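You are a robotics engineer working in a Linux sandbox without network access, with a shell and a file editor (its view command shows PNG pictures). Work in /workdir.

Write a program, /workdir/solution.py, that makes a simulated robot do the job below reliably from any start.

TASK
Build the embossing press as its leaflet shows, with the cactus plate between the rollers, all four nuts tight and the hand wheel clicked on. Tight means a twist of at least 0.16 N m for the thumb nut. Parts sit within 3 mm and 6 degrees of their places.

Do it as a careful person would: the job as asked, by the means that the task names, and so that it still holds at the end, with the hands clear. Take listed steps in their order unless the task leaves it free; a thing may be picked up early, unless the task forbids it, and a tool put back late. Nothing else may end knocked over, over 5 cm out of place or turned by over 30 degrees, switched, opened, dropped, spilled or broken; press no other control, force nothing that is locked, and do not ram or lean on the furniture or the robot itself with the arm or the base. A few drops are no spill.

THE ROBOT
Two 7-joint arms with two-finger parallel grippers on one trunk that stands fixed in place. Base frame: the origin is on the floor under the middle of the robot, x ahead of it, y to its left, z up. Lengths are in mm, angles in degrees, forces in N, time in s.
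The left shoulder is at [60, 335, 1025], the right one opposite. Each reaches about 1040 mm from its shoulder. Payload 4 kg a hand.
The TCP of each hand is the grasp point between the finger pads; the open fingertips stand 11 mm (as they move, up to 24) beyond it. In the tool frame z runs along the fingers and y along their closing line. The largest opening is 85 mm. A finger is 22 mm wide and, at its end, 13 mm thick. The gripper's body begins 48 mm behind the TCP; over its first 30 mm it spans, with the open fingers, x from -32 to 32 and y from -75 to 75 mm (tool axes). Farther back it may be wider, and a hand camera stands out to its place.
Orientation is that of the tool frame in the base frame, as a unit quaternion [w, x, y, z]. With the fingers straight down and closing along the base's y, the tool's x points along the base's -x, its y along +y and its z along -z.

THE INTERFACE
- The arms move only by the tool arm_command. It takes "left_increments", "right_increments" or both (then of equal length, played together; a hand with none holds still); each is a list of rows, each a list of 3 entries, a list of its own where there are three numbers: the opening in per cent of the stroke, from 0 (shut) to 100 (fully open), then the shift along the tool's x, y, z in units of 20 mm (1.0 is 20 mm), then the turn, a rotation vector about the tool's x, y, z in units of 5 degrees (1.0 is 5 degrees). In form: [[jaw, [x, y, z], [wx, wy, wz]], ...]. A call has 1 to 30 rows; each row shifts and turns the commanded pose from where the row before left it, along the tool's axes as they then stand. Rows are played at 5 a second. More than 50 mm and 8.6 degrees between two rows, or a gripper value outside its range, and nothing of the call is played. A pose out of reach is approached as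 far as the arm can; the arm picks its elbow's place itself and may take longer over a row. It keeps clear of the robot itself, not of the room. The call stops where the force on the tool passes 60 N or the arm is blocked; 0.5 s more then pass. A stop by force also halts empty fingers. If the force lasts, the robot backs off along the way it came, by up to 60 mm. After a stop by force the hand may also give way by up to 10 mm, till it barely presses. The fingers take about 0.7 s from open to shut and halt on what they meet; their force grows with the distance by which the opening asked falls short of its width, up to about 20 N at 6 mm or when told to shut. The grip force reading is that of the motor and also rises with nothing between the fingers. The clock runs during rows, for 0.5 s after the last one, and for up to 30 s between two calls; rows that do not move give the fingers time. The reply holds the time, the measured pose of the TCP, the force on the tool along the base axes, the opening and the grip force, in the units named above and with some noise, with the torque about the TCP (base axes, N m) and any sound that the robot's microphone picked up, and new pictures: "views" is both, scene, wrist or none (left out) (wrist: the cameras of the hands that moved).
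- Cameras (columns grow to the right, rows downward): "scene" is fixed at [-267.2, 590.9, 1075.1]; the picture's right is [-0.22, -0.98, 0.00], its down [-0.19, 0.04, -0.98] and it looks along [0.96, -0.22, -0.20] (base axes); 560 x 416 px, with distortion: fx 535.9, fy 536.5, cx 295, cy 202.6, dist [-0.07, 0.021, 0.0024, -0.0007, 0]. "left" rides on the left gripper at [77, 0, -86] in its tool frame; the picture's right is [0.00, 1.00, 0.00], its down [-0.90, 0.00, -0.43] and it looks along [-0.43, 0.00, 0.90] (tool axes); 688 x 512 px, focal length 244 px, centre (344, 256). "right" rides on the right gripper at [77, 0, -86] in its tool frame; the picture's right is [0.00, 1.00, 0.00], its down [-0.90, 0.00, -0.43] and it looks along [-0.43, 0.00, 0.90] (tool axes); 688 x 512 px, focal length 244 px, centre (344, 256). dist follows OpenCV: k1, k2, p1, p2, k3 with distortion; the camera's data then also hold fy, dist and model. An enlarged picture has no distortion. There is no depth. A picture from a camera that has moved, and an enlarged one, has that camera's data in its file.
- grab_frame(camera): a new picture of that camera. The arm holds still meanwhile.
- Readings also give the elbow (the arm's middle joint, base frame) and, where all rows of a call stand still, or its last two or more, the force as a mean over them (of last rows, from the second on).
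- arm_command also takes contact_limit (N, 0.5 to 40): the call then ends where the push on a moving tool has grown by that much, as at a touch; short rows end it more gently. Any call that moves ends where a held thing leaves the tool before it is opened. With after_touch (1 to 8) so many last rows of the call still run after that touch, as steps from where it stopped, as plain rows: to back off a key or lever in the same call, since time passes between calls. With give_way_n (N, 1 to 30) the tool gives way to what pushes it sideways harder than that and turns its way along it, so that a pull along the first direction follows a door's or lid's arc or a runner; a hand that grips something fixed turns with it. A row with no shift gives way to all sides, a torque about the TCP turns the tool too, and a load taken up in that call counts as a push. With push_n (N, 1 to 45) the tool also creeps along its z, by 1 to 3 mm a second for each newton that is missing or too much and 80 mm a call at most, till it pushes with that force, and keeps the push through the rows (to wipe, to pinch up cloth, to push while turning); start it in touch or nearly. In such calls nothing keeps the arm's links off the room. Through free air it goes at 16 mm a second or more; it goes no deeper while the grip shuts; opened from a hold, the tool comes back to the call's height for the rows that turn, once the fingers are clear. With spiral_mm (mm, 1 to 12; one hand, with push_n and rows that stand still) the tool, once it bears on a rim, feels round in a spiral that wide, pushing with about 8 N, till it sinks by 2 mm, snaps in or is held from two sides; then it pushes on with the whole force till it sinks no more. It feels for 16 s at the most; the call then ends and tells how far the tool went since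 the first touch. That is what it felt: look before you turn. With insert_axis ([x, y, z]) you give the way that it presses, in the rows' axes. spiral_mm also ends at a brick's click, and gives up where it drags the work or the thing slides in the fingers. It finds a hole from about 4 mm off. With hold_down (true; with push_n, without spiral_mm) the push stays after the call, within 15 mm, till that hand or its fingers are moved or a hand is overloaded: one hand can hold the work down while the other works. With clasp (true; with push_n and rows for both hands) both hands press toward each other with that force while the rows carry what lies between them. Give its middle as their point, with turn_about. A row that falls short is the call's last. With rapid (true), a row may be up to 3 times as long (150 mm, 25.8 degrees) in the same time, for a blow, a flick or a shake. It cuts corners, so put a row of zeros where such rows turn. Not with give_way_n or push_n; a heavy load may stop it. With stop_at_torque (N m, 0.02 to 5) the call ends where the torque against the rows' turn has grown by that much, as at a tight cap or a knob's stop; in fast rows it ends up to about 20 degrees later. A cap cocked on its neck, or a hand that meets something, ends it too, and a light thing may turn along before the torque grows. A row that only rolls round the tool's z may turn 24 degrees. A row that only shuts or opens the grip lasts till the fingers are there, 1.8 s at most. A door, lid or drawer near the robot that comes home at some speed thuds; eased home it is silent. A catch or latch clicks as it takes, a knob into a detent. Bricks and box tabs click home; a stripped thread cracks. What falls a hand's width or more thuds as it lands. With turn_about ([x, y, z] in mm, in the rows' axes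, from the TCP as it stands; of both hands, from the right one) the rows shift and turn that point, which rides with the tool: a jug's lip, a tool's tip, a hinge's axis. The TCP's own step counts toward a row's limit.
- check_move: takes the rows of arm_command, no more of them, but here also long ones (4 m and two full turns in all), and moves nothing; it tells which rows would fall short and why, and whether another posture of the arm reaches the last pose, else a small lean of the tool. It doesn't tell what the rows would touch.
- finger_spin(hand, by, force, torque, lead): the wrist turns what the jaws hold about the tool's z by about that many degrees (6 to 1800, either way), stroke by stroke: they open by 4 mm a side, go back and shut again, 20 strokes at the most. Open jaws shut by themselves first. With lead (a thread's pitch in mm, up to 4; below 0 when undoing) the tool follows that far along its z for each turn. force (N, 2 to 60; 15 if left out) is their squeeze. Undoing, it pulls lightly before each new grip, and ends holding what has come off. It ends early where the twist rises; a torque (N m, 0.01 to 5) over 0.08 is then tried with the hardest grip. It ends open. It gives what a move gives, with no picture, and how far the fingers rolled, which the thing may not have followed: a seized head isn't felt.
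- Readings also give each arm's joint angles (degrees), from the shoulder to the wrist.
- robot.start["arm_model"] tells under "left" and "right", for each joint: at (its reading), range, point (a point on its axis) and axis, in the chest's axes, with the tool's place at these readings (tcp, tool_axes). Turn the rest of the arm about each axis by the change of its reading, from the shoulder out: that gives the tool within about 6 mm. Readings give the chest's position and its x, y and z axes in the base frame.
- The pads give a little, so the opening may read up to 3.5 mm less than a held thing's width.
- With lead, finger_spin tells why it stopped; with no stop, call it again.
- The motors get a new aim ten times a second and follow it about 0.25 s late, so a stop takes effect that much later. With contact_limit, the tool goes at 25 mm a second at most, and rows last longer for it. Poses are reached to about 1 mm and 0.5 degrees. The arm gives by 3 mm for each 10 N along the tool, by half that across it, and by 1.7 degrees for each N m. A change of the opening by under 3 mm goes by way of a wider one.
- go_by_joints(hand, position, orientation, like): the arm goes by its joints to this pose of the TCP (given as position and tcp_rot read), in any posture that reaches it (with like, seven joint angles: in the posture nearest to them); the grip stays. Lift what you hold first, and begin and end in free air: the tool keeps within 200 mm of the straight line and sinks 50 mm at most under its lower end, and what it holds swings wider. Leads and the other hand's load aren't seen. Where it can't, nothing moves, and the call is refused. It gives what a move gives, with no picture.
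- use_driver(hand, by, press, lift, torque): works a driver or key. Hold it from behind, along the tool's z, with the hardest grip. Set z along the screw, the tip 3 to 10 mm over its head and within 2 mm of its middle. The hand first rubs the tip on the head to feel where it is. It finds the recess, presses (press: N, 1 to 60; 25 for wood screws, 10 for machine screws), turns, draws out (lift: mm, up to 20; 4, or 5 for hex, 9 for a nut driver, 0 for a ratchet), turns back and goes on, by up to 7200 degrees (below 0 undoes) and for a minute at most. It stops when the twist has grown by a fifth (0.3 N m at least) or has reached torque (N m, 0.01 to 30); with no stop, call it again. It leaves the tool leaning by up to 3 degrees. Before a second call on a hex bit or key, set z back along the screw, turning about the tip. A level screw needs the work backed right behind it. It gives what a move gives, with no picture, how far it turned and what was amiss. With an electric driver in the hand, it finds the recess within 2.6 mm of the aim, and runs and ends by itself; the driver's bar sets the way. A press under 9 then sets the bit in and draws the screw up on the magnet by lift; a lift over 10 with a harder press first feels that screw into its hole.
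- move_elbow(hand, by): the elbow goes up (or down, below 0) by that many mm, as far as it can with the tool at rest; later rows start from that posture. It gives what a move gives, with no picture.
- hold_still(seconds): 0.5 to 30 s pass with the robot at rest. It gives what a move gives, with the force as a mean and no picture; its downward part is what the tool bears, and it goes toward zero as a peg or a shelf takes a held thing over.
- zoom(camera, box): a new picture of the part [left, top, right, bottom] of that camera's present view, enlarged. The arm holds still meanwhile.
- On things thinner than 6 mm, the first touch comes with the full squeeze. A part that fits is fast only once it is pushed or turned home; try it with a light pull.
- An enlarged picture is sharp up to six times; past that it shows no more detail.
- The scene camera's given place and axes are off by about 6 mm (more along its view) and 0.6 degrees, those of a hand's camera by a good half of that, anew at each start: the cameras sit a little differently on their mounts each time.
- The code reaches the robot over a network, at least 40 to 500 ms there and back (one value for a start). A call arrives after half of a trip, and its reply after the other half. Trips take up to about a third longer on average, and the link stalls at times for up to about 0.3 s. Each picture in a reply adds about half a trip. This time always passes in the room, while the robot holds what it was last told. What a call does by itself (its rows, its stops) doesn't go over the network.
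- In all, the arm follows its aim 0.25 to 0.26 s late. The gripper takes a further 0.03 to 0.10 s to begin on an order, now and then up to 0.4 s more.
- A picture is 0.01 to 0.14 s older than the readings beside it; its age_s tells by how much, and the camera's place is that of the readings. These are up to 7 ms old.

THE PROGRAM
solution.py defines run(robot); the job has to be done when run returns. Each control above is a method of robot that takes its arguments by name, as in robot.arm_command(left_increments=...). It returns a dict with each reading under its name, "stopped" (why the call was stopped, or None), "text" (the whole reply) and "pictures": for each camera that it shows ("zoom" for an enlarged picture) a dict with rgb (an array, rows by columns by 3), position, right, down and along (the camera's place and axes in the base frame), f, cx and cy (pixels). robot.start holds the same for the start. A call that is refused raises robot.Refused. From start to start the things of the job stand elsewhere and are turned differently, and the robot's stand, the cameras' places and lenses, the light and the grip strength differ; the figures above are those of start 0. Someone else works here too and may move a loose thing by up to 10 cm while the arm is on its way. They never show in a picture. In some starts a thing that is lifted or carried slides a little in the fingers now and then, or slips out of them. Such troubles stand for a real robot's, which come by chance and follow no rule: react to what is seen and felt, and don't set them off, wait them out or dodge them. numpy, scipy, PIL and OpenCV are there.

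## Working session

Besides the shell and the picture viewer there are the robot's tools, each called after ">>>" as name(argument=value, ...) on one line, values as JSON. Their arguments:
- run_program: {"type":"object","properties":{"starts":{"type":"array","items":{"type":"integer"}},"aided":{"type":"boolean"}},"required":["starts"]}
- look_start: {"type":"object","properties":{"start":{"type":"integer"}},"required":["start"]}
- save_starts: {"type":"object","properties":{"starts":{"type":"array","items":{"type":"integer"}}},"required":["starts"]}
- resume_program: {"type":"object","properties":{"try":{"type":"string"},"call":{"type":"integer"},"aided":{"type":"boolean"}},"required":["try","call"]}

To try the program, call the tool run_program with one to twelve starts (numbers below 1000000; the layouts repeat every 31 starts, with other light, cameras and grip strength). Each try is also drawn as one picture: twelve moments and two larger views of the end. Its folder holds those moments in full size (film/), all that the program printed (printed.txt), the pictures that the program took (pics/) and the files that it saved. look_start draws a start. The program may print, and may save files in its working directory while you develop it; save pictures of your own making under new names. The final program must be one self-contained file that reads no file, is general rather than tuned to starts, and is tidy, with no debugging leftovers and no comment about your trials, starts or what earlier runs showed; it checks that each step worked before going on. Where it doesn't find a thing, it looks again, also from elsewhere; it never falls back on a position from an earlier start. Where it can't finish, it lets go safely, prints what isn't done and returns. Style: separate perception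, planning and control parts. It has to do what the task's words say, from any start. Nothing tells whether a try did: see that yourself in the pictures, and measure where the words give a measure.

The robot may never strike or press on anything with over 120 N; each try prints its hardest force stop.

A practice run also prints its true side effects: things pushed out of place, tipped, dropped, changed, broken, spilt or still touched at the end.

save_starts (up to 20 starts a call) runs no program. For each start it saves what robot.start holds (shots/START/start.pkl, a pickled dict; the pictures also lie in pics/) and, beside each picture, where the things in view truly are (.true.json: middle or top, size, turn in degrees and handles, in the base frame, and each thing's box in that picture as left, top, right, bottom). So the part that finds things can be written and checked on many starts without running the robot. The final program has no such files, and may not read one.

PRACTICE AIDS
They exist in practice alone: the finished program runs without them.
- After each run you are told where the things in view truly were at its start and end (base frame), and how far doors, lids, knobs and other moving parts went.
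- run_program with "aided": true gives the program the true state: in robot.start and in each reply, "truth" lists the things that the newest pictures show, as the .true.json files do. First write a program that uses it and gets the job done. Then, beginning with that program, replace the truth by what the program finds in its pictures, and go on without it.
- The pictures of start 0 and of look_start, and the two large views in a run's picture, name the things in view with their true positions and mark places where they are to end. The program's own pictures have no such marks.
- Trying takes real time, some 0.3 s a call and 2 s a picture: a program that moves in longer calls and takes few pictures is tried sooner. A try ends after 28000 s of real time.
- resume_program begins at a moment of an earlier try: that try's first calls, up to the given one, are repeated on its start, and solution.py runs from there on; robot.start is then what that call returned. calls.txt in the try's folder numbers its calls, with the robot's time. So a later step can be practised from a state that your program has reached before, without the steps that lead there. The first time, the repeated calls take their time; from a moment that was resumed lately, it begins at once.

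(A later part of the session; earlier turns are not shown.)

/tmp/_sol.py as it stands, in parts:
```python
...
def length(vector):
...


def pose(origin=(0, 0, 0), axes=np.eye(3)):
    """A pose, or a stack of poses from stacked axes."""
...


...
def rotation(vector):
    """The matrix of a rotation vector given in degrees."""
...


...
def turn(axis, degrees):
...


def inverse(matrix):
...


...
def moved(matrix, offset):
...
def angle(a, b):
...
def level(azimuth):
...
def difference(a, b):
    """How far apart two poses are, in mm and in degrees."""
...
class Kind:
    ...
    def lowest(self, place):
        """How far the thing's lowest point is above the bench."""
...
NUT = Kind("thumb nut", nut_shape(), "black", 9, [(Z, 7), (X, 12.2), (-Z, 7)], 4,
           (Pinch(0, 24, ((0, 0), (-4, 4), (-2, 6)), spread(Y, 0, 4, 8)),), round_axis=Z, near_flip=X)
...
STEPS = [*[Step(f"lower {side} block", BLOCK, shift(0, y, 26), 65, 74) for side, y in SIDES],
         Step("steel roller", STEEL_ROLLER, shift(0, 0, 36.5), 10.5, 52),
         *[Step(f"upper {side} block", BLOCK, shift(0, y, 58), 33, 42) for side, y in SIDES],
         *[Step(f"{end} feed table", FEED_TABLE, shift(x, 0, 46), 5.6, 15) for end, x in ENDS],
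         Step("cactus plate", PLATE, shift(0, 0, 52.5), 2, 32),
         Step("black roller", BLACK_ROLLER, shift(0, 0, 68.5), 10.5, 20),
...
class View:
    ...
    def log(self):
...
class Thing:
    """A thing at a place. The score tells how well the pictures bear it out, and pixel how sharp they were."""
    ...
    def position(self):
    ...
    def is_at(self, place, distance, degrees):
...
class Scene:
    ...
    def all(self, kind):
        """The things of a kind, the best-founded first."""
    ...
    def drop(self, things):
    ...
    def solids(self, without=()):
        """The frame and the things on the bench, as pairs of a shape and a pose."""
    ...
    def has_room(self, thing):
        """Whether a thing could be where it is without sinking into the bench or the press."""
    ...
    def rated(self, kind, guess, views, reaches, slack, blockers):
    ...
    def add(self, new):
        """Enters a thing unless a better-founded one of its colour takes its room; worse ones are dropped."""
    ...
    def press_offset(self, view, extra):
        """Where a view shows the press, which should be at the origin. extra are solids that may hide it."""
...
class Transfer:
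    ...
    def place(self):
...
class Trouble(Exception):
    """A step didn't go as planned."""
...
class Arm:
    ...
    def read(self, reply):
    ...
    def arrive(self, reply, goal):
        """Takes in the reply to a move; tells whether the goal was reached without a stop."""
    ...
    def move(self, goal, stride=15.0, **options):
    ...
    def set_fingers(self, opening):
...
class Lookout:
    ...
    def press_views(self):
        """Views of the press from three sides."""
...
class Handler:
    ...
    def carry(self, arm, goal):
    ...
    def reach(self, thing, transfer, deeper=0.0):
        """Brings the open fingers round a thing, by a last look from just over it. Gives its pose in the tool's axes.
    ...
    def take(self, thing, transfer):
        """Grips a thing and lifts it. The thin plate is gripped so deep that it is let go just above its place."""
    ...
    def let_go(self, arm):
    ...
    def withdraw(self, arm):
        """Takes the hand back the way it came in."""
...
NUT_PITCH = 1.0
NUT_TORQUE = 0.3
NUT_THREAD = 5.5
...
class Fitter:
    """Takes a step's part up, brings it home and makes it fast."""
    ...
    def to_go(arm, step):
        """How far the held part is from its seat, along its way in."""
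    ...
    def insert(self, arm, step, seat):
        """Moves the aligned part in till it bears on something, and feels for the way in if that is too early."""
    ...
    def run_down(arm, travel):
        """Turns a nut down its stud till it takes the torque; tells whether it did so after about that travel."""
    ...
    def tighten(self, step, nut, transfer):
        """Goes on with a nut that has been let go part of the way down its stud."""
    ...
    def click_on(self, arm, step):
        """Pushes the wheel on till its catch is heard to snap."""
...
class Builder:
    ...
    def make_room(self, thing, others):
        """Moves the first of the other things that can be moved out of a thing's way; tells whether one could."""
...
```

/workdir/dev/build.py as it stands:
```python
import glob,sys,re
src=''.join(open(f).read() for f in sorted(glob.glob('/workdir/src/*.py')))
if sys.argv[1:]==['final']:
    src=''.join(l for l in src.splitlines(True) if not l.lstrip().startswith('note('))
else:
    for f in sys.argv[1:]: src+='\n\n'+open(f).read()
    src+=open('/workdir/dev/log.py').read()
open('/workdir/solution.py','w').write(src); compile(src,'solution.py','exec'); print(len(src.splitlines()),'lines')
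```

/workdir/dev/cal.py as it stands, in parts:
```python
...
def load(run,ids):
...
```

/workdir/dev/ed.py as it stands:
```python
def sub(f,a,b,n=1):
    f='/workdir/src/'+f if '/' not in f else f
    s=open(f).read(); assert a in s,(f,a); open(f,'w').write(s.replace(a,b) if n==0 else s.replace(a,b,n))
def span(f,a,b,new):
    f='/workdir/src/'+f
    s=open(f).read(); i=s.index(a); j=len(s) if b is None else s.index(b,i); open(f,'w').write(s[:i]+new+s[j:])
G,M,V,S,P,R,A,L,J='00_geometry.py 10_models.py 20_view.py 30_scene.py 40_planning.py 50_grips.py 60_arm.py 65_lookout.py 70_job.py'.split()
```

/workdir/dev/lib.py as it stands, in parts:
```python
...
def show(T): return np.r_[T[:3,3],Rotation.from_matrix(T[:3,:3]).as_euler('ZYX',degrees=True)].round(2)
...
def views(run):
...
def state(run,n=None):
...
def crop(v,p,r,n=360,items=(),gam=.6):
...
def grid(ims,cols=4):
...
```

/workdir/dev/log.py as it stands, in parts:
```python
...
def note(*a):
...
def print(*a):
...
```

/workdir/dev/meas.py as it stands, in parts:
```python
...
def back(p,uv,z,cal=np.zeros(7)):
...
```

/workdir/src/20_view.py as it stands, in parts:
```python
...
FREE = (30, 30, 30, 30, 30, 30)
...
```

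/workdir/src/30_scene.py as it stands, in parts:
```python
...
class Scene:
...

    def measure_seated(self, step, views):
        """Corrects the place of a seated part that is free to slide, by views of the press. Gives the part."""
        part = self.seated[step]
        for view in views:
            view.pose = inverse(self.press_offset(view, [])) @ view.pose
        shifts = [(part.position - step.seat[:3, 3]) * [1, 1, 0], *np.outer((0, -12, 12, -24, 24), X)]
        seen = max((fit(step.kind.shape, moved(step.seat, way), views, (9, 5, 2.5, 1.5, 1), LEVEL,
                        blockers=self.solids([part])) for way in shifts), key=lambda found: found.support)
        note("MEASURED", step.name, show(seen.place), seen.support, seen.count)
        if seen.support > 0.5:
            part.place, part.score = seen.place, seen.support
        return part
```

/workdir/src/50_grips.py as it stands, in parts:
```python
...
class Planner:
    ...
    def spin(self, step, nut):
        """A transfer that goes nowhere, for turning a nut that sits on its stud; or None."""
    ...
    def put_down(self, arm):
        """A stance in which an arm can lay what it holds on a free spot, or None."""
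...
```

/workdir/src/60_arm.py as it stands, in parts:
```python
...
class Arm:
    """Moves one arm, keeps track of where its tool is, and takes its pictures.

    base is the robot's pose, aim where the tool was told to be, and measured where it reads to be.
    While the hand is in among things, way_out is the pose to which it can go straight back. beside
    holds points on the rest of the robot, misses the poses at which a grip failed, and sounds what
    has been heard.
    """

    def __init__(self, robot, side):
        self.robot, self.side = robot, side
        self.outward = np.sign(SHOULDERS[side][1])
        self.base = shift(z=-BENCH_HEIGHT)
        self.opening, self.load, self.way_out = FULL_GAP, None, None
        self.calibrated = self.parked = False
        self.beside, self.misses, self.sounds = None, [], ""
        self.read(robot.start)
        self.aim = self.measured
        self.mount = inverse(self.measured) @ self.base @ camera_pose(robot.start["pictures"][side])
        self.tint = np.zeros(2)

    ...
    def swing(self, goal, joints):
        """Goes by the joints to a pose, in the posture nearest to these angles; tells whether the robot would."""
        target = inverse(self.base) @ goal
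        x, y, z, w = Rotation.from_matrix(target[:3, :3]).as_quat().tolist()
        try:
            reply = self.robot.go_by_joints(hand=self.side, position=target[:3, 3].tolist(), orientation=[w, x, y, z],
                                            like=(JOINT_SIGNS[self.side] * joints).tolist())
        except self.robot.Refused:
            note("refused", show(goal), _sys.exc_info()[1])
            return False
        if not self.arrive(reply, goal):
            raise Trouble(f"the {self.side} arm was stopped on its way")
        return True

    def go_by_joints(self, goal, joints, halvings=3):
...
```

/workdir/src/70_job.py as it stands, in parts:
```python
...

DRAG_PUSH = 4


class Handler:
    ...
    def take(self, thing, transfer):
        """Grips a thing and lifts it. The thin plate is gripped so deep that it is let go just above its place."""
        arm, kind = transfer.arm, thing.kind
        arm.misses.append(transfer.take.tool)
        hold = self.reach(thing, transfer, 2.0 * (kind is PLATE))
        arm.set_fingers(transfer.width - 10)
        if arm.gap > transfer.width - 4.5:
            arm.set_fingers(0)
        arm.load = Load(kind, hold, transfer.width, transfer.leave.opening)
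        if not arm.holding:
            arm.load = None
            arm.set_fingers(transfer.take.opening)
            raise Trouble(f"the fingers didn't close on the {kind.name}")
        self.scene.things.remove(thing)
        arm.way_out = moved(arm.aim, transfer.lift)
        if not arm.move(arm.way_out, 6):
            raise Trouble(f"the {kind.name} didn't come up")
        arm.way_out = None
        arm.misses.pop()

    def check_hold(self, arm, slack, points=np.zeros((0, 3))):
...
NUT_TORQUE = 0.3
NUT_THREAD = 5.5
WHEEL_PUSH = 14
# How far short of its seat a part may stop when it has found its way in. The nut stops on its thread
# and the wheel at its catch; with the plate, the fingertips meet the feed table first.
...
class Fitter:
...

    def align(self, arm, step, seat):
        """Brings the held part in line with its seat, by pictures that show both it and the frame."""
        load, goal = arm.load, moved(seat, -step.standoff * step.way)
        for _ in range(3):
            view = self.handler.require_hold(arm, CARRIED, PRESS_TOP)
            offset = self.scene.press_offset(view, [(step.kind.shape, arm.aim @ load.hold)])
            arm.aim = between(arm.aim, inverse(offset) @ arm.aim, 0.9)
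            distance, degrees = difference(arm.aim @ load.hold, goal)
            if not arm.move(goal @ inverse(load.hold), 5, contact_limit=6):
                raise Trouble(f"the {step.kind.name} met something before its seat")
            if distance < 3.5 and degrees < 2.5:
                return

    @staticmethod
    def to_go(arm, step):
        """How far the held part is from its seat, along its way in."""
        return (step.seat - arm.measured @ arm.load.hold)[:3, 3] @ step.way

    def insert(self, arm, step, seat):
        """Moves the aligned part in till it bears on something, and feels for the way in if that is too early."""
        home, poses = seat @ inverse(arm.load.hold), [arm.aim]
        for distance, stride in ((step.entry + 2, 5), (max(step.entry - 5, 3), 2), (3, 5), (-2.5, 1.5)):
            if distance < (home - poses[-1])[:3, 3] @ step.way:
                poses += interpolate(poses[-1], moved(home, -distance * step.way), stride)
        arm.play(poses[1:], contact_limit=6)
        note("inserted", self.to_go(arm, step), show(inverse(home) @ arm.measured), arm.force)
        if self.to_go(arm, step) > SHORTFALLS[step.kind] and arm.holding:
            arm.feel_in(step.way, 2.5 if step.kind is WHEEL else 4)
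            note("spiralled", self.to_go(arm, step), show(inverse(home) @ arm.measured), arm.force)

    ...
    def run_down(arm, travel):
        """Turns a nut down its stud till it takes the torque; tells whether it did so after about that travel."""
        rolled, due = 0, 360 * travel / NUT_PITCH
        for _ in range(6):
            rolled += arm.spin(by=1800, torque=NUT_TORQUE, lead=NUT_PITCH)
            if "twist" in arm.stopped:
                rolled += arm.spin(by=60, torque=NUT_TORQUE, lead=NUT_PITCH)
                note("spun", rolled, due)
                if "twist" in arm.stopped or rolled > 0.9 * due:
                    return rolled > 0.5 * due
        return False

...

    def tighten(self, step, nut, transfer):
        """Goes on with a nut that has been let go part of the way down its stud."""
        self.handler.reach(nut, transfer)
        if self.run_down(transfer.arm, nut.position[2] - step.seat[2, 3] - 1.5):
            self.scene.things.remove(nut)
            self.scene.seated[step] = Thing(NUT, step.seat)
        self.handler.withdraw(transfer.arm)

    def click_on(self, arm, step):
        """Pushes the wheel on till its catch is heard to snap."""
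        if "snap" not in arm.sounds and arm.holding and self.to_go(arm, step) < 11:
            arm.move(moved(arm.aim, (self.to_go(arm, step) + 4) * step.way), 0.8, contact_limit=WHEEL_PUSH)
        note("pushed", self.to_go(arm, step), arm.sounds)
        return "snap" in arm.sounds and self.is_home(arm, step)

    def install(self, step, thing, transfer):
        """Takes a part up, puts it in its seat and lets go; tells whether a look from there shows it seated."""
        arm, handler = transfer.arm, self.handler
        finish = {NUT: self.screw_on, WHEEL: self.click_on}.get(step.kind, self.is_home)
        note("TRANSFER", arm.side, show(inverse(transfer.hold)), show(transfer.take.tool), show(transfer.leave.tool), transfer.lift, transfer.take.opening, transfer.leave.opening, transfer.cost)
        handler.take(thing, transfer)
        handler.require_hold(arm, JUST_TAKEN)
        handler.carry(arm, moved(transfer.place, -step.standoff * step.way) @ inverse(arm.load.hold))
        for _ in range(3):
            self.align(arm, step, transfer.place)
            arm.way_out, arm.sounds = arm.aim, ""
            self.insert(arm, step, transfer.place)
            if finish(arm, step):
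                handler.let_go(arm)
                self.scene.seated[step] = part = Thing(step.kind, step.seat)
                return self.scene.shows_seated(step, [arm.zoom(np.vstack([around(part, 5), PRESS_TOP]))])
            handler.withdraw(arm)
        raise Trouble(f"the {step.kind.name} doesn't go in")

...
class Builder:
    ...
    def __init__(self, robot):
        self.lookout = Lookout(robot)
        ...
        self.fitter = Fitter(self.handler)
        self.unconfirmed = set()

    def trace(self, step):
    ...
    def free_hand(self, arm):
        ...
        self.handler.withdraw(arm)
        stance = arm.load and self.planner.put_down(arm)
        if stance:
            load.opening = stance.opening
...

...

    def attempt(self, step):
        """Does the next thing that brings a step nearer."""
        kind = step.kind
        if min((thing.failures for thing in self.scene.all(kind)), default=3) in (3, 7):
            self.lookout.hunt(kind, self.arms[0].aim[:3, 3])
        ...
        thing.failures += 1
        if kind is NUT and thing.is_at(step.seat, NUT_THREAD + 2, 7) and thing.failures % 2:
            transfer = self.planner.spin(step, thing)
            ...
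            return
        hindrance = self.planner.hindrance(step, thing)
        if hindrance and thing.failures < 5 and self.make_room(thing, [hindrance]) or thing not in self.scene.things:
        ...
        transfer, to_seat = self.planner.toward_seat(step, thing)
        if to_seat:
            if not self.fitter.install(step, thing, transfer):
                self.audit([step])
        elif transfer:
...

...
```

```bash
cd /workdir; export OMP_NUM_THREADS=1 OPENBLAS_NUM_THREADS=1; cat > /tmp/t.py <<'E'
import sys; sys.path.insert(0,'/workdir/dev')
from lib import *
run='032_start214'; V=views(run); b=state(run,802); sc=b.scene; sc.things=[t for t in sc.things if t.kind is not NUT]
vs=[V[805],V[807]]; res=[]
for tilt in (35,50):
  for a in range(0,360,45):
    g=pose((167.5,31.3,10),rotation(tilt*level(a)))
    t=sc.rated(NUT,g,vs,(4,3,1.5,1),FREE,[]); res.append(t); print(tilt,a,show(t.place),round(angle(t.place[:3,2],Z),1),round(t.score,2),round(NUT.lowest(t.place),1))
t=max(res,key=by_score)
ims=[(i,crop(V[i],t.position,22,360,[(NUT.shape,t.place)])) for i in (805,807,809)]
# nut on the stud
b=state(run,874); sc=b.scene; step=STEPS[15]; print(step.name)
for ids in ((838,840,842),):
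    vs=[V[i] for i in ids]
    for v in vs: v.pose=inverse(sc.press_offset(v,[]))@v.pose
    for st in STEPS[13:17]:
      for dz in (0,5.5):
        bl=sc.solids([sc.seated.get(st)])
        t=sc.rated(NUT,moved(st.seat,dz*Z),vs,(4,2,1),(1,1,3,2,2,0.1),bl); print(st.name,dz,show(t.place),round(t.score,2),sc.has_room(t))
        if st is step and dz: ims+=[(i,crop(V[i],t.position,22,360,[(NUT.shape,t.place)])) for i in ids]
grid(ims,3)
E
python3 /tmp/t.py; grep -n "^[A-Z_, ]* = " src/20_view.py; sed -n '/^def fit/,/^def /p' src/20_view.py
```

```text
35 0 [168.93  30.88   3.12  -4.76 -10.51  15.39] 18.6 0.0 -6.1
35 45 [168.98  30.82   2.91  -0.72   8.15  16.52] 18.4 0.0 -6.3
35 90 [168.21  30.67   4.27   1.05  17.57  -4.46] 18.1 0.0 -4.9
35 135 [168.4   30.36   3.58   2.25   6.38 -21.73] 22.6 0.0 -6.0
35 180 [167.37  29.89   6.3    9.8  -11.9  -44.63] 45.9 0.0 -4.4
35 225 [167.4   29.88   6.31   2.41 -19.16 -42.94] 46.3 0.0 -4.4
35 270 [167.51  30.98   5.86  -1.17 -24.58 -16.84] 29.5 0.0 -4.2
35 315 [167.44  31.79   5.48  -5.39 -22.61  18.17] 28.7 0.0 -4.5
50 0 [167.73  32.     4.82  -4.31  -4.71  33.72] 34.0 0.0 -5.5
50 45 [170.29  27.36   6.29  15.04  35.39  49.73] 58.2 0.0 -5.2
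50 90 [165.16  32.79  10.22  -0.02  45.69   2.26] 45.7 0.38 -0.5
50 135 [166.97  30.67   5.05  -5.61  25.03 -32.68] 40.3 0.0 -5.5
50 180 [167.66  29.81   6.09  12.17 -11.41 -46.29] 47.4 0.0 -4.6
50 225 [167.28  29.93   6.45   0.53 -20.47 -42.42] 46.2 0.0 -4.2
50 270 [167.97  31.65   5.27  -2.22 -24.49  -9.  ] 26.0 0.0 -4.6
50 315 [167.99  31.83   5.23  -9.38 -27.54  20.17] 33.7 0.0 -5.0
hand wheel
thumb nut 3 0 [-29.66 -39.47  95.89   0.    -0.78  -0.46] 0.79 True
thumb nut 3 5.5 [-29.63 -39.48  96.06   0.    -0.86  -0.46] 0.79 True
thumb nut 4 0 [ 29.28 -39.61  86.64  -0.11   4.34  -2.8 ] 0.0 False
thumb nut 4 5.5 [ 29.3  -39.74  95.11  -0.04  -2.15   2.07] 0.01 True
hand wheel 0 [  0.7  -68.18  35.37   0.    -2.56  -0.03] 0.0 True
hand wheel 5.5 [  0.12 -68.37  39.08   0.03  -1.35  -2.55] 0.0 True
88:SEARCH = np.linspace(-1, 1, 41)
134:READING_SLACK = np.array([0.6, 0.6, 0.6, 0.08, 0.08, 0.08])
135:MOUNT_SLACK = np.array([3.0, 3.0, 4.0, 0.7, 0.7, 0.7])
136:FREE = (30, 30, 30, 30, 30, 30)
137:LEVEL = (30, 30, 0.2, 0.2, 0.2, 30)
138:ON_BENCH = (30, 30, 0.001, 0.001, 0.001, 30)
249:PRESS_SLACK = (2.5, 2.5, 0.6, 0.1, 0.1, 0.4)
250:SEAT_SLACK = (2, 2, 1, 2, 2, 2)
251:JUST_TAKEN = (2.5, 0.6, 0.7, 0.7, 0.5, 0.7)
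252:CARRIED = (0.5, 0.3, 0.5, 0.3, 0.3, 0.3)
253:SLID = (2.0, 0.4, 12.0, 0.7, 8.0, 0.7)
def fit(shape, guess, views, reaches, slack=FREE, axes=np.eye(3), blockers=(), calibrate=False):
    """Moves the shape from the guess till its edges lie on those of the pictures.

    The slack tells how far, in mm and degrees along the given axes, the guess may be off. With
    several views each camera's pose may give within the noise of its reading; with calibrate, the
    seat of the camera on its mount is found too. The support is the share of edges that were found.
    """
    def jacobian(points, across, origin, frame):
        return np.hstack([across @ frame, np.radians(np.cross(points - origin, across) @ frame)])

    def placed():
        return pose(guess[:3, 3] + axes @ state[0, :3], rotation(axes @ state[0, 3:]) @ guess[:3, :3])

    slacks = np.array([slack, MOUNT_SLACK if calibrate else [1e-3] * 6]
                      + [READING_SLACK if len(views) > 1 else [1e-3] * 6] * len(views), float)
    stiffness, state = slacks.ravel() ** -2, np.zeros(slacks.shape)
    support, count = 0.0, 0
    for stage, reach in enumerate(reaches):
        place, terms = placed(), []
        for k, view in enumerate(views):
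            recorded = view.pose
            view.pose = recorded @ nudge(state[1] + state[2 + k])
            points, across, offsets, clarity = edge_candidates(view, shape, place, reach, blockers)
            rows = np.zeros((len(points), *state.shape))
            rows[:, 0] = jacobian(points, across, place[:3, 3], axes)
            rows[:, 1] = rows[:, 2 + k] = -jacobian(points, across, view.eye, view.pose[:3, :3])
            noise = np.full(len(points), max(0.35, 0.8 * view.pixel_size(place[:3, 3])))
            terms.append((rows.reshape(len(points), state.size), offsets, clarity, noise))
            view.pose = recorded
        rows, offsets, clarity, noise = (np.concatenate(column) for column in zip(*terms))
        step, count = np.zeros(state.size), len(rows)
        if stage == 0 and reach > 2 and count:
            step[:3] = vote(rows, offsets, clarity, slack, reach, noise)
        for share in (0.35, 0.3, 0.25, 0.2, 0.15, 0.12):
            width = np.maximum(share * reach, noise)
            shares = likelihoods(offsets, clarity ** 2, rows @ step, width)
            total = shares.sum(1) + 1e-9
            weights = total / (total + 0.05) / width ** 2
            step = np.linalg.solve(rows.T @ (rows * weights[:, None]) + np.diag(stiffness),
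                                   rows.T @ (weights * (shares * offsets).sum(1) / total) - stiffness * state.ravel())
        state += step.reshape(state.shape)
        found = likelihoods(offsets, np.minimum(3 * clarity, 1), rows @ step, 1.3 * noise)
        support = found.max(1, initial=0).sum() / (count + 3)
    return Fit(placed(), float(support), count, nudge(state[1]))


def teal_pixels(view):
```

View /workdir/view/a.png

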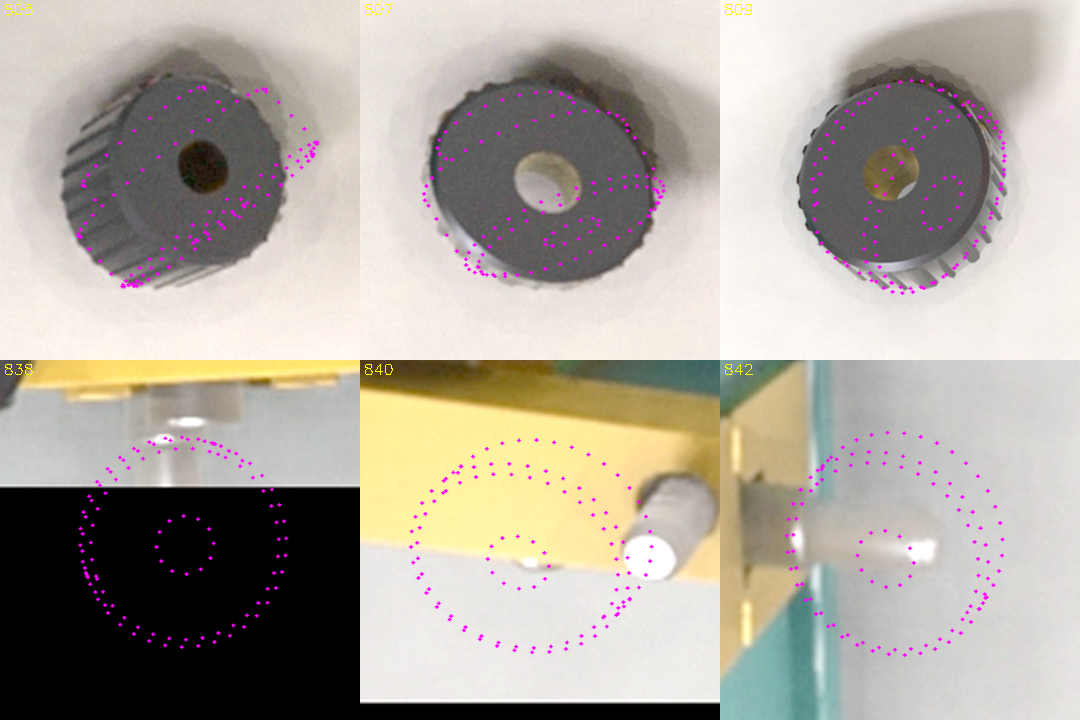

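```bash
cd /workdir; export OMP_NUM_THREADS=1 OPENBLAS_NUM_THREADS=1; cp -r src /tmp/src_before_033; python3 - <<'E'
import sys; sys.path.insert(0,'/workdir/dev')
from ed import *
sub(V,'JUST_TAKEN = ','STUD_SLACK = (1, 1, 3, 2, 2, 0.1)\nJUST_TAKEN = ')
sub(S,'''    def measure_seated(self, step, views):
        """Corrects the place of a seated part that is free to slide, by views of the press. Gives the part."""
        part = self.seated[step]
        for view in views:
            view.pose = inverse(self.press_offset(view, [])) @ view.pose
''','''    def register(self, views):
        """Corrects the poses of views of the press by where they show its frame."""
        for view in views:
            view.pose = inverse(self.press_offset(view, [])) @ view.pose

    def find_on_stud(self, step, views):
        """Enters and gives the nut that views of the press show on a step's stud; or None."""
        self.drop([nut for nut in self.all(NUT) if length(nut.position - step.seat[:3, 3]) < 15])
        self.register(views)
        guess = moved(step.seat, 4 * Z)
        nut = views and self.rated(NUT, guess, views, (4, 2, 1), STUD_SLACK, self.solids())
        note("STUD", nut and show(nut.place), nut and nut.score)
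        if not nut or nut.score < 0.4 or not nut.is_at(guess, 6, 10):
            return None
        self.things.append(nut)
        return nut

    def measure_seated(self, step, views):
        """Corrects the place of a seated part that is free to slide, by views of the press. Gives the part."""
        part = self.seated[step]
        self.register(views)
''')
sub(J,'''        self.scene.things.remove(thing)
        arm.way_out = moved(arm.aim, transfer.lift)
        if not arm.move(arm.way_out, 6):
            raise Trouble(f"the {kind.name} didn't come up")
        arm.way_out = None
        arm.misses.pop()
''','''        self.lift(arm, thing, transfer)
        arm.misses.pop()

    def lift(self, arm, thing, transfer):
        """Lifts a gripped thing. If it is stuck, it is let go where it was."""
        down, up = arm.aim, moved(arm.aim, transfer.lift)
        risen = arm.move(up, 6, contact_limit=LIFT_PULL) and difference(arm.measured, up)[0] < 8
        if not risen and arm.holding:
            arm.move(down, 6, contact_limit=6)
            arm.load.opening = transfer.take.opening
            self.let_go(arm)
            raise Trouble(f"the {thing.kind.name} is stuck")
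        self.scene.things.remove(thing)
        arm.way_out = None if risen else up
        if not risen:
            raise Trouble(f"the {thing.kind.name} didn't come up")
''')
sub(J,'DRAG_PUSH = 4\n','DRAG_PUSH = 4\nLIFT_PULL = 20\n')
sub(J,'''    def align(self, arm, step, seat):''','''    @staticmethod
    def tool_for(arm, step, place):
        """The tool's pose that brings the held part to a place. For a nut it has to be in line with the stud."""
        tool = place @ inverse(arm.load.hold)
        if step.kind is NUT and angle(tool[:3, 2], step.way) > NUT_TILT:
            raise Trouble("the nut sits too askew in the hand to be turned")
        return tool

    def align(self, arm, step, seat):''')
sub(J,'if not arm.move(goal @ inverse(load.hold), 5, contact_limit=6):','if not arm.move(self.tool_for(arm, step, goal), 5, contact_limit=6):')
sub(J,'handler.carry(arm, moved(transfer.place, -step.standoff * step.way) @ inverse(arm.load.hold))','handler.carry(arm, self.tool_for(arm, step, moved(transfer.place, -step.standoff * step.way)))')
sub(J,'NUT_THREAD = 5.5\n','NUT_THREAD = 5.5\nNUT_TILT = 9\n')
sub(J,'''            rolled += arm.spin(by=1800, torque=NUT_TORQUE, lead=NUT_PITCH)
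''','''            rolled += arm.spin(by=1800, torque=NUT_TORQUE, lead=NUT_PITCH)
            if "nothing" in arm.stopped:
                break
''')
span(J,'    def tighten(self','    def click_on(','''    def tighten(self, step, nut, transfer):
        """Goes on with a nut that has been let go on its stud; tells whether it is tight. If not, it is turned back."""
        arm = transfer.arm
        self.handler.reach(nut, transfer)
        tight = self.run_down(arm, nut.position[2] - step.seat[2, 3] - 1.5)
        if tight:
            self.scene.things.remove(nut)
            self.scene.seated[step] = Thing(NUT, step.seat)
        else:
            arm.spin(by=-900, lead=-NUT_PITCH)
        arm.set_fingers(transfer.take.opening)
        self.handler.withdraw(arm)
        return tight

''')
sub(J,'''        self.unconfirmed = set()
''','''        self.begun, self.unconfirmed = set(), set()
''')
sub(J,'''    def attempt(self, step):
        """Does the next thing that brings a step nearer."""
        kind = step.kind
''','''    def finish_nut(self, step):
        """Tightens a nut that an earlier attempt has left on its stud, or takes it off; tells whether there was one."""
        nut = self.scene.find_on_stud(step, self.lookout.press_views())
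        transfer = nut and self.planner.spin(step, nut)
        if nut and not (transfer and self.fitter.tighten(step, nut, transfer)):
            self.make_room(nut, [nut])
        return bool(nut)

    def attempt(self, step):
        """Does the next thing that brings a step nearer."""
        kind = step.kind
        if kind is NUT and step in self.begun and self.finish_nut(step):
            return
''')
span(J,'        if kind is NUT and thing.is_at(step.seat, NUT_THREAD + 2, 7)','        hindrance = ','')
sub(J,'''        if to_seat:
''','''        if to_seat:
            self.begun.add(step)
''')
sub(J,'''        stance = arm.load and self.planner.put_down(arm)
''','''        stance = arm.load and arm.setbacks < 2 and self.planner.put_down(arm)
''')
sub(A,'''        if not self.arrive(reply, goal):
            raise Trouble(f"the {self.side} arm was stopped on its way")
        return True
''','''        self.setbacks = 0 if self.arrive(reply, goal) else self.setbacks + 1
        if self.setbacks:
            raise Trouble(f"the {self.side} arm was stopped on its way")
        return True
''')
sub(A,'self.beside, self.misses, self.sounds = None, [], ""','self.beside, self.misses, self.sounds, self.setbacks = None, [], "", 0')
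sub(A,'''    holds points on the rest of the robot, misses the poses at which a grip failed, and sounds what
    has been heard.''','''    holds points on the rest of the robot, misses the poses at which a grip failed, sounds what has
    been heard, and setbacks how many swings in a row have been stopped.''')
E
sed -n '/^class Stances/,/^class Planner/p' src/50_grips.py; grep -n "def spin" -A5 src/50_grips.py
```

```text
class Stances:
    """For each grip on a thing at a place, how well an arm can stand there with it.

    The hand takes the thing up from there along the way out, or leaves it there after bringing it in.
    A thing that lies askew to the place, to be turned by the shutting fingers, is given as points.
    """

    def __init__(self, arm, kind, place, obstacles, way_out=LIFT * Z, allowed=True, grips=None, spinning=False,
                 askew=None):
        self.arm, self.grips, self.way_out = arm, grips or grips_on(kind), way_out
        self.spinning, self.askew = spinning, askew is not None and Obstacles([askew])
        self.places = kind.squared(place) @ kind.symmetries
        self.obstacles = obstacles.near(place[:3, 3], 330)
        self.known, self.open_ways = {}, {}
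        downward = -self.grips.tools[:, :3, 2] @ self.places[:, 2, :3].T
        grips, places = np.nonzero((downward > (0.998 if spinning else 0.42)) & np.reshape(allowed, (-1, 1)))
        tools = self.places[places] @ self.grips.tools[grips]
        clear = clear_of_bench(tools, self.grips.widths[grips])
        tools, grips, places = tools[clear], grips[clear], places[clear]
        self.above_bench = np.isin(np.arange(len(downward)), grips)
        posture = Posture(arm.shoulder, tools)
        spare = np.min([posture.spare, Posture(arm.shoulder, pose(way_out) @ tools).spare,
                        Posture(arm.shoulder, tools @ shift(z=-APPROACH)).spare + 2], 0)
        cost = (0.5 * angle(tools[:, :3, 2], -Z) + 1.5 * np.maximum(0, 8 - spare)
                + abs(posture.roll) / (6 if spinning else 40))
        for miss in arm.misses:
            nearness = np.exp(-np.square(tools[:, :3, 3] - miss[:3, 3]).sum(1) / 25 ** 2)
            cost += 30 * nearness * (abs(tools[:, :3, 1] @ miss[:3, 1]) > 0.97)
        self.costs = np.full(downward.shape, np.inf)
        self.costs[grips, places] = np.where(spare > 0, cost, np.inf)
        self.least = self.costs.min(1)

    def room(self, stance, width, limit):
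        """The least clearance of the hand at the thing, on its way out with it and on its way without."""
        tool, opening = stance.tool, stance.opening
        checks = [(tool @ shift(z=stance.lead), opening), (tool, width)]
        checks += [(tool @ shift(z=-APPROACH * share), opening) for share in (0.3, 0.65, 1)]
        checks += [(moved(tool, self.way_out * share), width) for share in (0.3, 0.65, 1)]
        checks += [(tool @ turn(Z, a), opening) for a in range(30, 360, 30) if self.spinning]
        for place, gap in checks:
            limit = self.obstacles.clearance(place, hand_boxes(gap), limit)
            if limit < 1:
                break
        return limit

    def straddling(self, tool, width, cost):
        """The narrowest stance, if any, in which the askew thing passes between the pads.

        The more of their width bears on it, the better they turn it. Between opposite corners it would jam.
        """
        points = apply(inverse(tool), self.askew.points)
        points = points[(points[:, 2] < fingertip(width) - 2) & (abs(points[:, 0]) < 11)]
        across, sideways, _ = points.T
        if len(points) and np.ptp(across) > 7 and np.ptp(sideways) > width - 3:
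            corners = points[sideways > sideways.max() - 0.5].mean(0) - points[sideways < sideways.min() + 0.5].mean(0)
            if corners[1] > width + 2 and angle(corners, Y) < 12:
                return []
            for opening in np.minimum(width + np.array([12, 20, 28, 40, 52, 64]), FULL_GAP):
                lead, boxes = fingertip(width) - fingertip(opening), hand_boxes(opening)
                entry = tool @ shift(z=lead)
                if self.askew.clearance(entry, boxes, 3) >= 3 and height_over_bench(entry, boxes) > 0:
                    return [Stance(tool, opening, cost + 26 - np.ptp(across), lead)]
        return []

    def stance(self, tool, width, cost):
        """The stance at a tool pose with the opening that serves best, or None if the hand has no room."""
        square = [Stance(tool, min(width + spare, FULL_GAP), cost + penalty) for spare, penalty in ((9, 4), (16, 0))]
        found = []
        for stance in self.straddling(tool, width, cost) if self.askew else square:
            room = self.room(stance, width, 5.0)
            if room < 1 or arm_room(self.arm, Posture(self.arm.shoulder, tool).joints) < 15:
                break
            found.append(replace(stance, cost=stance.cost + 3 * (5 - room)))
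        return cheapest(found)

    def is_open(self, grip, k):
        """Whether the hand has room for the shallowest grip that comes the same way as this one."""
        grip = self.grips.shallowest[grip]
        if (grip, k) not in self.open_ways:
            boxes = hand_boxes(min(self.grips.widths[grip] + 9, FULL_GAP))
            self.open_ways[grip, k] = self.obstacles.clearance(self.places[k] @ self.grips.tools[grip], boxes, 1) > 0
        return self.open_ways[grip, k]

    def best(self, grip):
        """The best clear stance with one of the grips, or None."""
        if grip not in self.known:
            found = None
            for k in self.costs[grip].argsort()[:14]:
                if self.costs[grip, k] < (found.cost if found else np.inf) and self.is_open(grip, k):
                    tool = self.places[k] @ self.grips.tools[grip]
                    found = cheapest([found, self.stance(tool, self.grips.widths[grip], self.costs[grip, k])])
            self.known[grip] = found
        return self.known[grip]

    def usable(self, allowed, most=80):
        """Which of the allowed grips have a clear stance, as far as the cheapest ones go."""
        usable, costs = np.zeros(len(self.least), bool), np.where(allowed, self.grips.costs + self.least, np.inf)
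        for grip in costs.argsort()[:1500]:
            if usable.sum() == most or np.isinf(costs[grip]):
                break
            usable[grip] = self.best(grip) is not None
        return usable

    @property
    def allow_firm_grip(self):
        return self.usable(self.grips.firm, 1).any()


def cheapest(options):
    return min(filter(None, options), key=lambda option: option.cost, default=None)


def first_of(options):
    return next(filter(None, options), None)


@dataclass
class Transfer:
    """How an arm takes a thing from one place to another. hold is the thing's pose in the tool's axes."""
    arm: object
    hold: np.ndarray
    width: float
    take: Stance
    lift: np.ndarray
    leave: Stance
    firm: bool
    cost: float

    @property
    def place(self):
        return self.leave.tool @ self.hold


def plan_transfer(takes, leaves, bound=np.inf):
    """The best transfer by a grip that serves at both places and costs less than the bound, or None."""
    grips, best = takes.grips, None
    least = grips.costs + takes.least + leaves.least
    for tried, grip in enumerate(least.argsort()[:900]):
        if least[grip] >= bound - 2 or best and tried > 120:
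            break
        take = takes.best(grip)
        leave = take and leaves.best(grip)
        if leave and grips.costs[grip] + take.cost + leave.cost < bound:
            bound = grips.costs[grip] + take.cost + leave.cost
            best = Transfer(takes.arm, inverse(grips.tools[grip]), grips.widths[grip], take, takes.way_out, leave,
                            grips.firm[grip], bound)
    return best


@dataclass
class Load:
    """A thing in the hand: its pose in the tool's axes, the width held and the opening that frees it."""
    kind: Kind
    hold: np.ndarray
    width: float
    opening: float

    @property
    def grips(self):
        return Grips(inverse(self.hold)[None], np.array([self.width]), np.zeros(1), np.ones(1, bool), np.zeros(1, int))


def places_on(spot, kind, up, obstacles):
    """Poses in which a thing lies on a spot with one of its axes up, and clear of other things."""
    for degrees in range(0, 360, 360 if kind.round_axis is not None and kind.round_axis @ up else 30):
        axes = rotation(degrees * Z) @ upright(up)
        place = pose(spot - kind.lowest(pose(axes=axes)) * Z, axes)
        if obstacles.clearance(place, [held_box(kind, np.eye(4))], 3) > 2:
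            yield place


@dataclass
class Drag:
    """How an arm sets its shut fingertips on a thing, at a pose of the tool, and draws it along a way."""
    arm: object
    tool: np.ndarray
    way: np.ndarray
    cost: float


@functools.cache
def touches():
    """Tool poses in which the shut fingertips bear on a level face at the origin."""
    leans = [0 * Z] + [tilt * level(a) for tilt in (15, 30, 45) for a in range(0, 360, 30)]
    axes = np.array([rotation(lean) @ pointing(-Z, level(a)) for lean in leans for a in range(0, 360, 30)])
    tips = np.clip(-4 * axes[:, 2], -1, 1) * (11, 8, 0) + fingertip(0) * Z
    return pose(-np.einsum("ijk,ik->ij", axes, tips), axes)


def open_ways(thing, obstacles):
    """The level moves that a thing can make over the bench without meeting more than it already touches."""
    def room(way):
        return obstacles.clearance(moved(thing.place, way), [held_box(thing.kind, np.eye(4))], 3)

    enough = room(0 * Z) - 1
    for direction in map(level, range(0, 360, 15)):
        for distance in range(10, 100, 10):
            x, y, _ = thing.position + distance * direction
            if room(distance * direction) < enough or y < BENCH_FRONT + 40 or x < min(thing.position[0], -380):
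                break
            if distance % 30 == 0:
                yield distance * direction


def drawing_touches(thing, way):
    """Tool poses that bear on a thing at its middle, or at a point that leads along a way."""
    tools, cloud = [], thing.cloud
    for point in apply(thing.place, thing.kind.pinches[0].offsets):
        ahead = (point - thing.position) * [1, 1, 0]
        if length(ahead) < 5 or angle(unit(ahead), unit(way)) < 50:
            point[2] = cloud[np.linalg.norm((cloud - point)[:, :2], axis=1) < 7, 2].max()
            tools.append(pose(point) @ touches())
    return np.vstack(tools)


def plan_drag(arm, tools, way, obstacles):
    """The best drag along a way from one of the tool poses, or None."""
    def room(tool):
        checks = [(moved(tool, share * way), 0) for share in (0, 0.33, 0.67, 1)]
        checks += [(moved(tool, LIFT * Z), 0), (moved(tool, way + LIFT * Z), FULL_GAP)]
        return min(obstacles.clearance(place, hand_boxes(gap), 6) for place, gap in checks)

    postures = [Posture(arm.shoulder, pose(offset) @ tools) for offset in (0 * Z, LIFT * Z, way, way + LIFT * Z)]
    spare = np.min([posture.spare for posture in postures], 0)
    costs = 0.5 * angle(tools[:, :3, 2], -Z) + 1.5 * np.maximum(0, 8 - spare) + abs(postures[0].roll) / 40
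    usable = np.nonzero((spare > 0) & (height_over_bench(tools, hand_boxes(0)) > 2))[0]
    for k in usable[costs[usable].argsort()][:600]:
        if obstacles.clearance(tools[k], hand_boxes(0), 3) > 2 and room(tools[k]) > 2:
            if min(arm_room(arm, posture.joints[k]) for posture in postures) > 15:
                return Drag(arm, tools[k], way, costs[k])
    return None


class Planner:
457:    def spin(self, step, nut):
458-        """A transfer that goes nowhere, for turning a nut that sits on its stud; or None."""
459-        stances = self.seats(replace(step, seat=nut.place), nut)
460-        return plan_transfer(stances, stances)
461-
462-    def put_down(self, arm):
```

```bash
cd /workdir; python3 - <<'E'
import sys; sys.path.insert(0,'/workdir/dev')
from ed import *
sub(S,'''        self.things.append(nut)
        return nut
''','''        nut.place = moved(step.seat, (nut.position[2] - step.seat[2, 3]) * Z)
        self.things.append(nut)
        return nut
''')
import glob,re,collections
C=collections.Counter(); runs=0; per=[]
for f in sorted(glob.glob('/workdir/runs/0[23][0-9]_*/log.txt')):
    if '027_' in f or '031_' in f: continue
    L=open(f).read().split('\n'); runs+=1; n=0; phase=''
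    for i,l in enumerate(L):
        if l.startswith('STEP'): step=' '.join(l.split()[1:-1]); phase=''
        if l.startswith(('TRANSFER','STAGING')): phase=l.split()[0]; k=0; pr=0
        if l.startswith('in hand') and phase: k+=1
        if l.startswith('press') and phase: pr+=1
        if 'held thing left' in l:
            n+=1; call=l.split()[1]; C[(phase,call,'at press' if pr else 'before', 'k0' if k==0 else '')]+=1
            if pr: print(f[14:26],step,l[:90], [x[:50] for x in L[i+1:i+4] if not x.startswith('#')])
    per.append(n)
print(runs,C,collections.Counter(per))
E
ls dev
```

```text
026_start134 thumb nut 1 #350 arm_command {'left_increments': 14} t=1148.8 r2.7 c201 [562.5, 461.4, 867.1] F[-0.1,  ['PRINT thumb nut 1: the thumb nut has left the hand', 'STEP thumb nut 1 350']
030_start187 thumb nut 1 #429 arm_command {'right_increments': 5} t=1443.4 r1.5 c149 [677.0, -72.5, 880.8] F[0.6, 0 ['PRINT thumb nut 1: the thumb nut has left the hand', 'STEP thumb nut 1 429']
110 Counter({('TRANSFER', 'go_by_joints', 'before', ''): 51, ('TRANSFER', 'arm_command', 'before', 'k0'): 34, ('STAGING', 'go_by_joints', 'before', ''): 17, ('STAGING', 'arm_command', 'before', 'k0'): 16, ('', 'go_by_joints', 'before', ''): 5, ('TRANSFER', 'arm_command', 'at press', ''): 2, ('STAGING', 'arm_command', 'before', ''): 1}) Counter({0: 59, 2: 16, 1: 16, 3: 9, 4: 5, 5: 2, 6: 2, 9: 1})
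base.py
build.py
cal.py
cal12.pkl
drops.py
dropstat.py
ed.py
evalplan.py
evalscene.py
frames.pkl
grips.py
l.sh
lib.py
log.py
map.py
meas.py
ov.py
plan.py
plate.py
refused.py
resume.py
s.py
sheet.py
stress.py
v.py
why.py
why2.py
zs.py
```

```bash
cd /workdir; cat > dev/nuts.py <<'E'
class _S: done=set()
_screw=Fitter.screw_on
def _dev_screw(self,arm,step):
    if step.name in('thumb nut 1','thumb nut 3') and step.name not in _S.done and self.to_go(arm,step)<8:
        _S.done.add(step.name)
        if step.name=='thumb nut 3': arm.spin(by=400,lead=1.0)
        note('DEV leaves the nut on its stud'); arm.set_fingers(40); arm.load.width=0.0
        raise Trouble('dev: left on the stud')
    return _screw(self,arm,step)
Fitter.screw_on=_dev_screw
_tighten=Fitter.tighten
def _dev_tighten(self,step,nut,transfer):
    if step.name=='thumb nut 3' and 'stuck' not in _S.done:
        _S.done.add('stuck'); note('DEV pulls at a threaded nut'); return False
    return _tighten(self,step,nut,transfer)
Fitter.tighten=_dev_tighten
_install=Fitter.install
def _dev_install(self,step,thing,transfer):
    if step.name=='thumb nut 2' and 'askew' not in _S.done:
        _S.done.add('askew'); note('DEV grips askew')
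        tool=thing.place@inverse(transfer.hold); c=pose(thing.position,tool[:3,:3])
        transfer=replace(transfer,take=replace(transfer.take,tool=c@turn(Y,22)@inverse(c)@transfer.take.tool))
    return _install(self,step,thing,transfer)
Fitter.install=_dev_install
E
sed -i 's/arm.sounds=.., *arm.misses/&/; s/arm.misses=getattr(arm,.misses.,\[\])/&; arm.setbacks=0/' dev/log.py; tail -3 dev/log.py; python3 dev/build.py dev/nuts.py; awk 'length>120' src/*.py | grep -v "note("
```

```text
    b=_restore(robot,st)
    for arm,other in itertools.permutations(b.arms): arm.beside=rest_of_robot(other); arm.sounds=''; arm.misses=getattr(arm,'misses',[]); arm.setbacks=0
    return b
3040 lines
```

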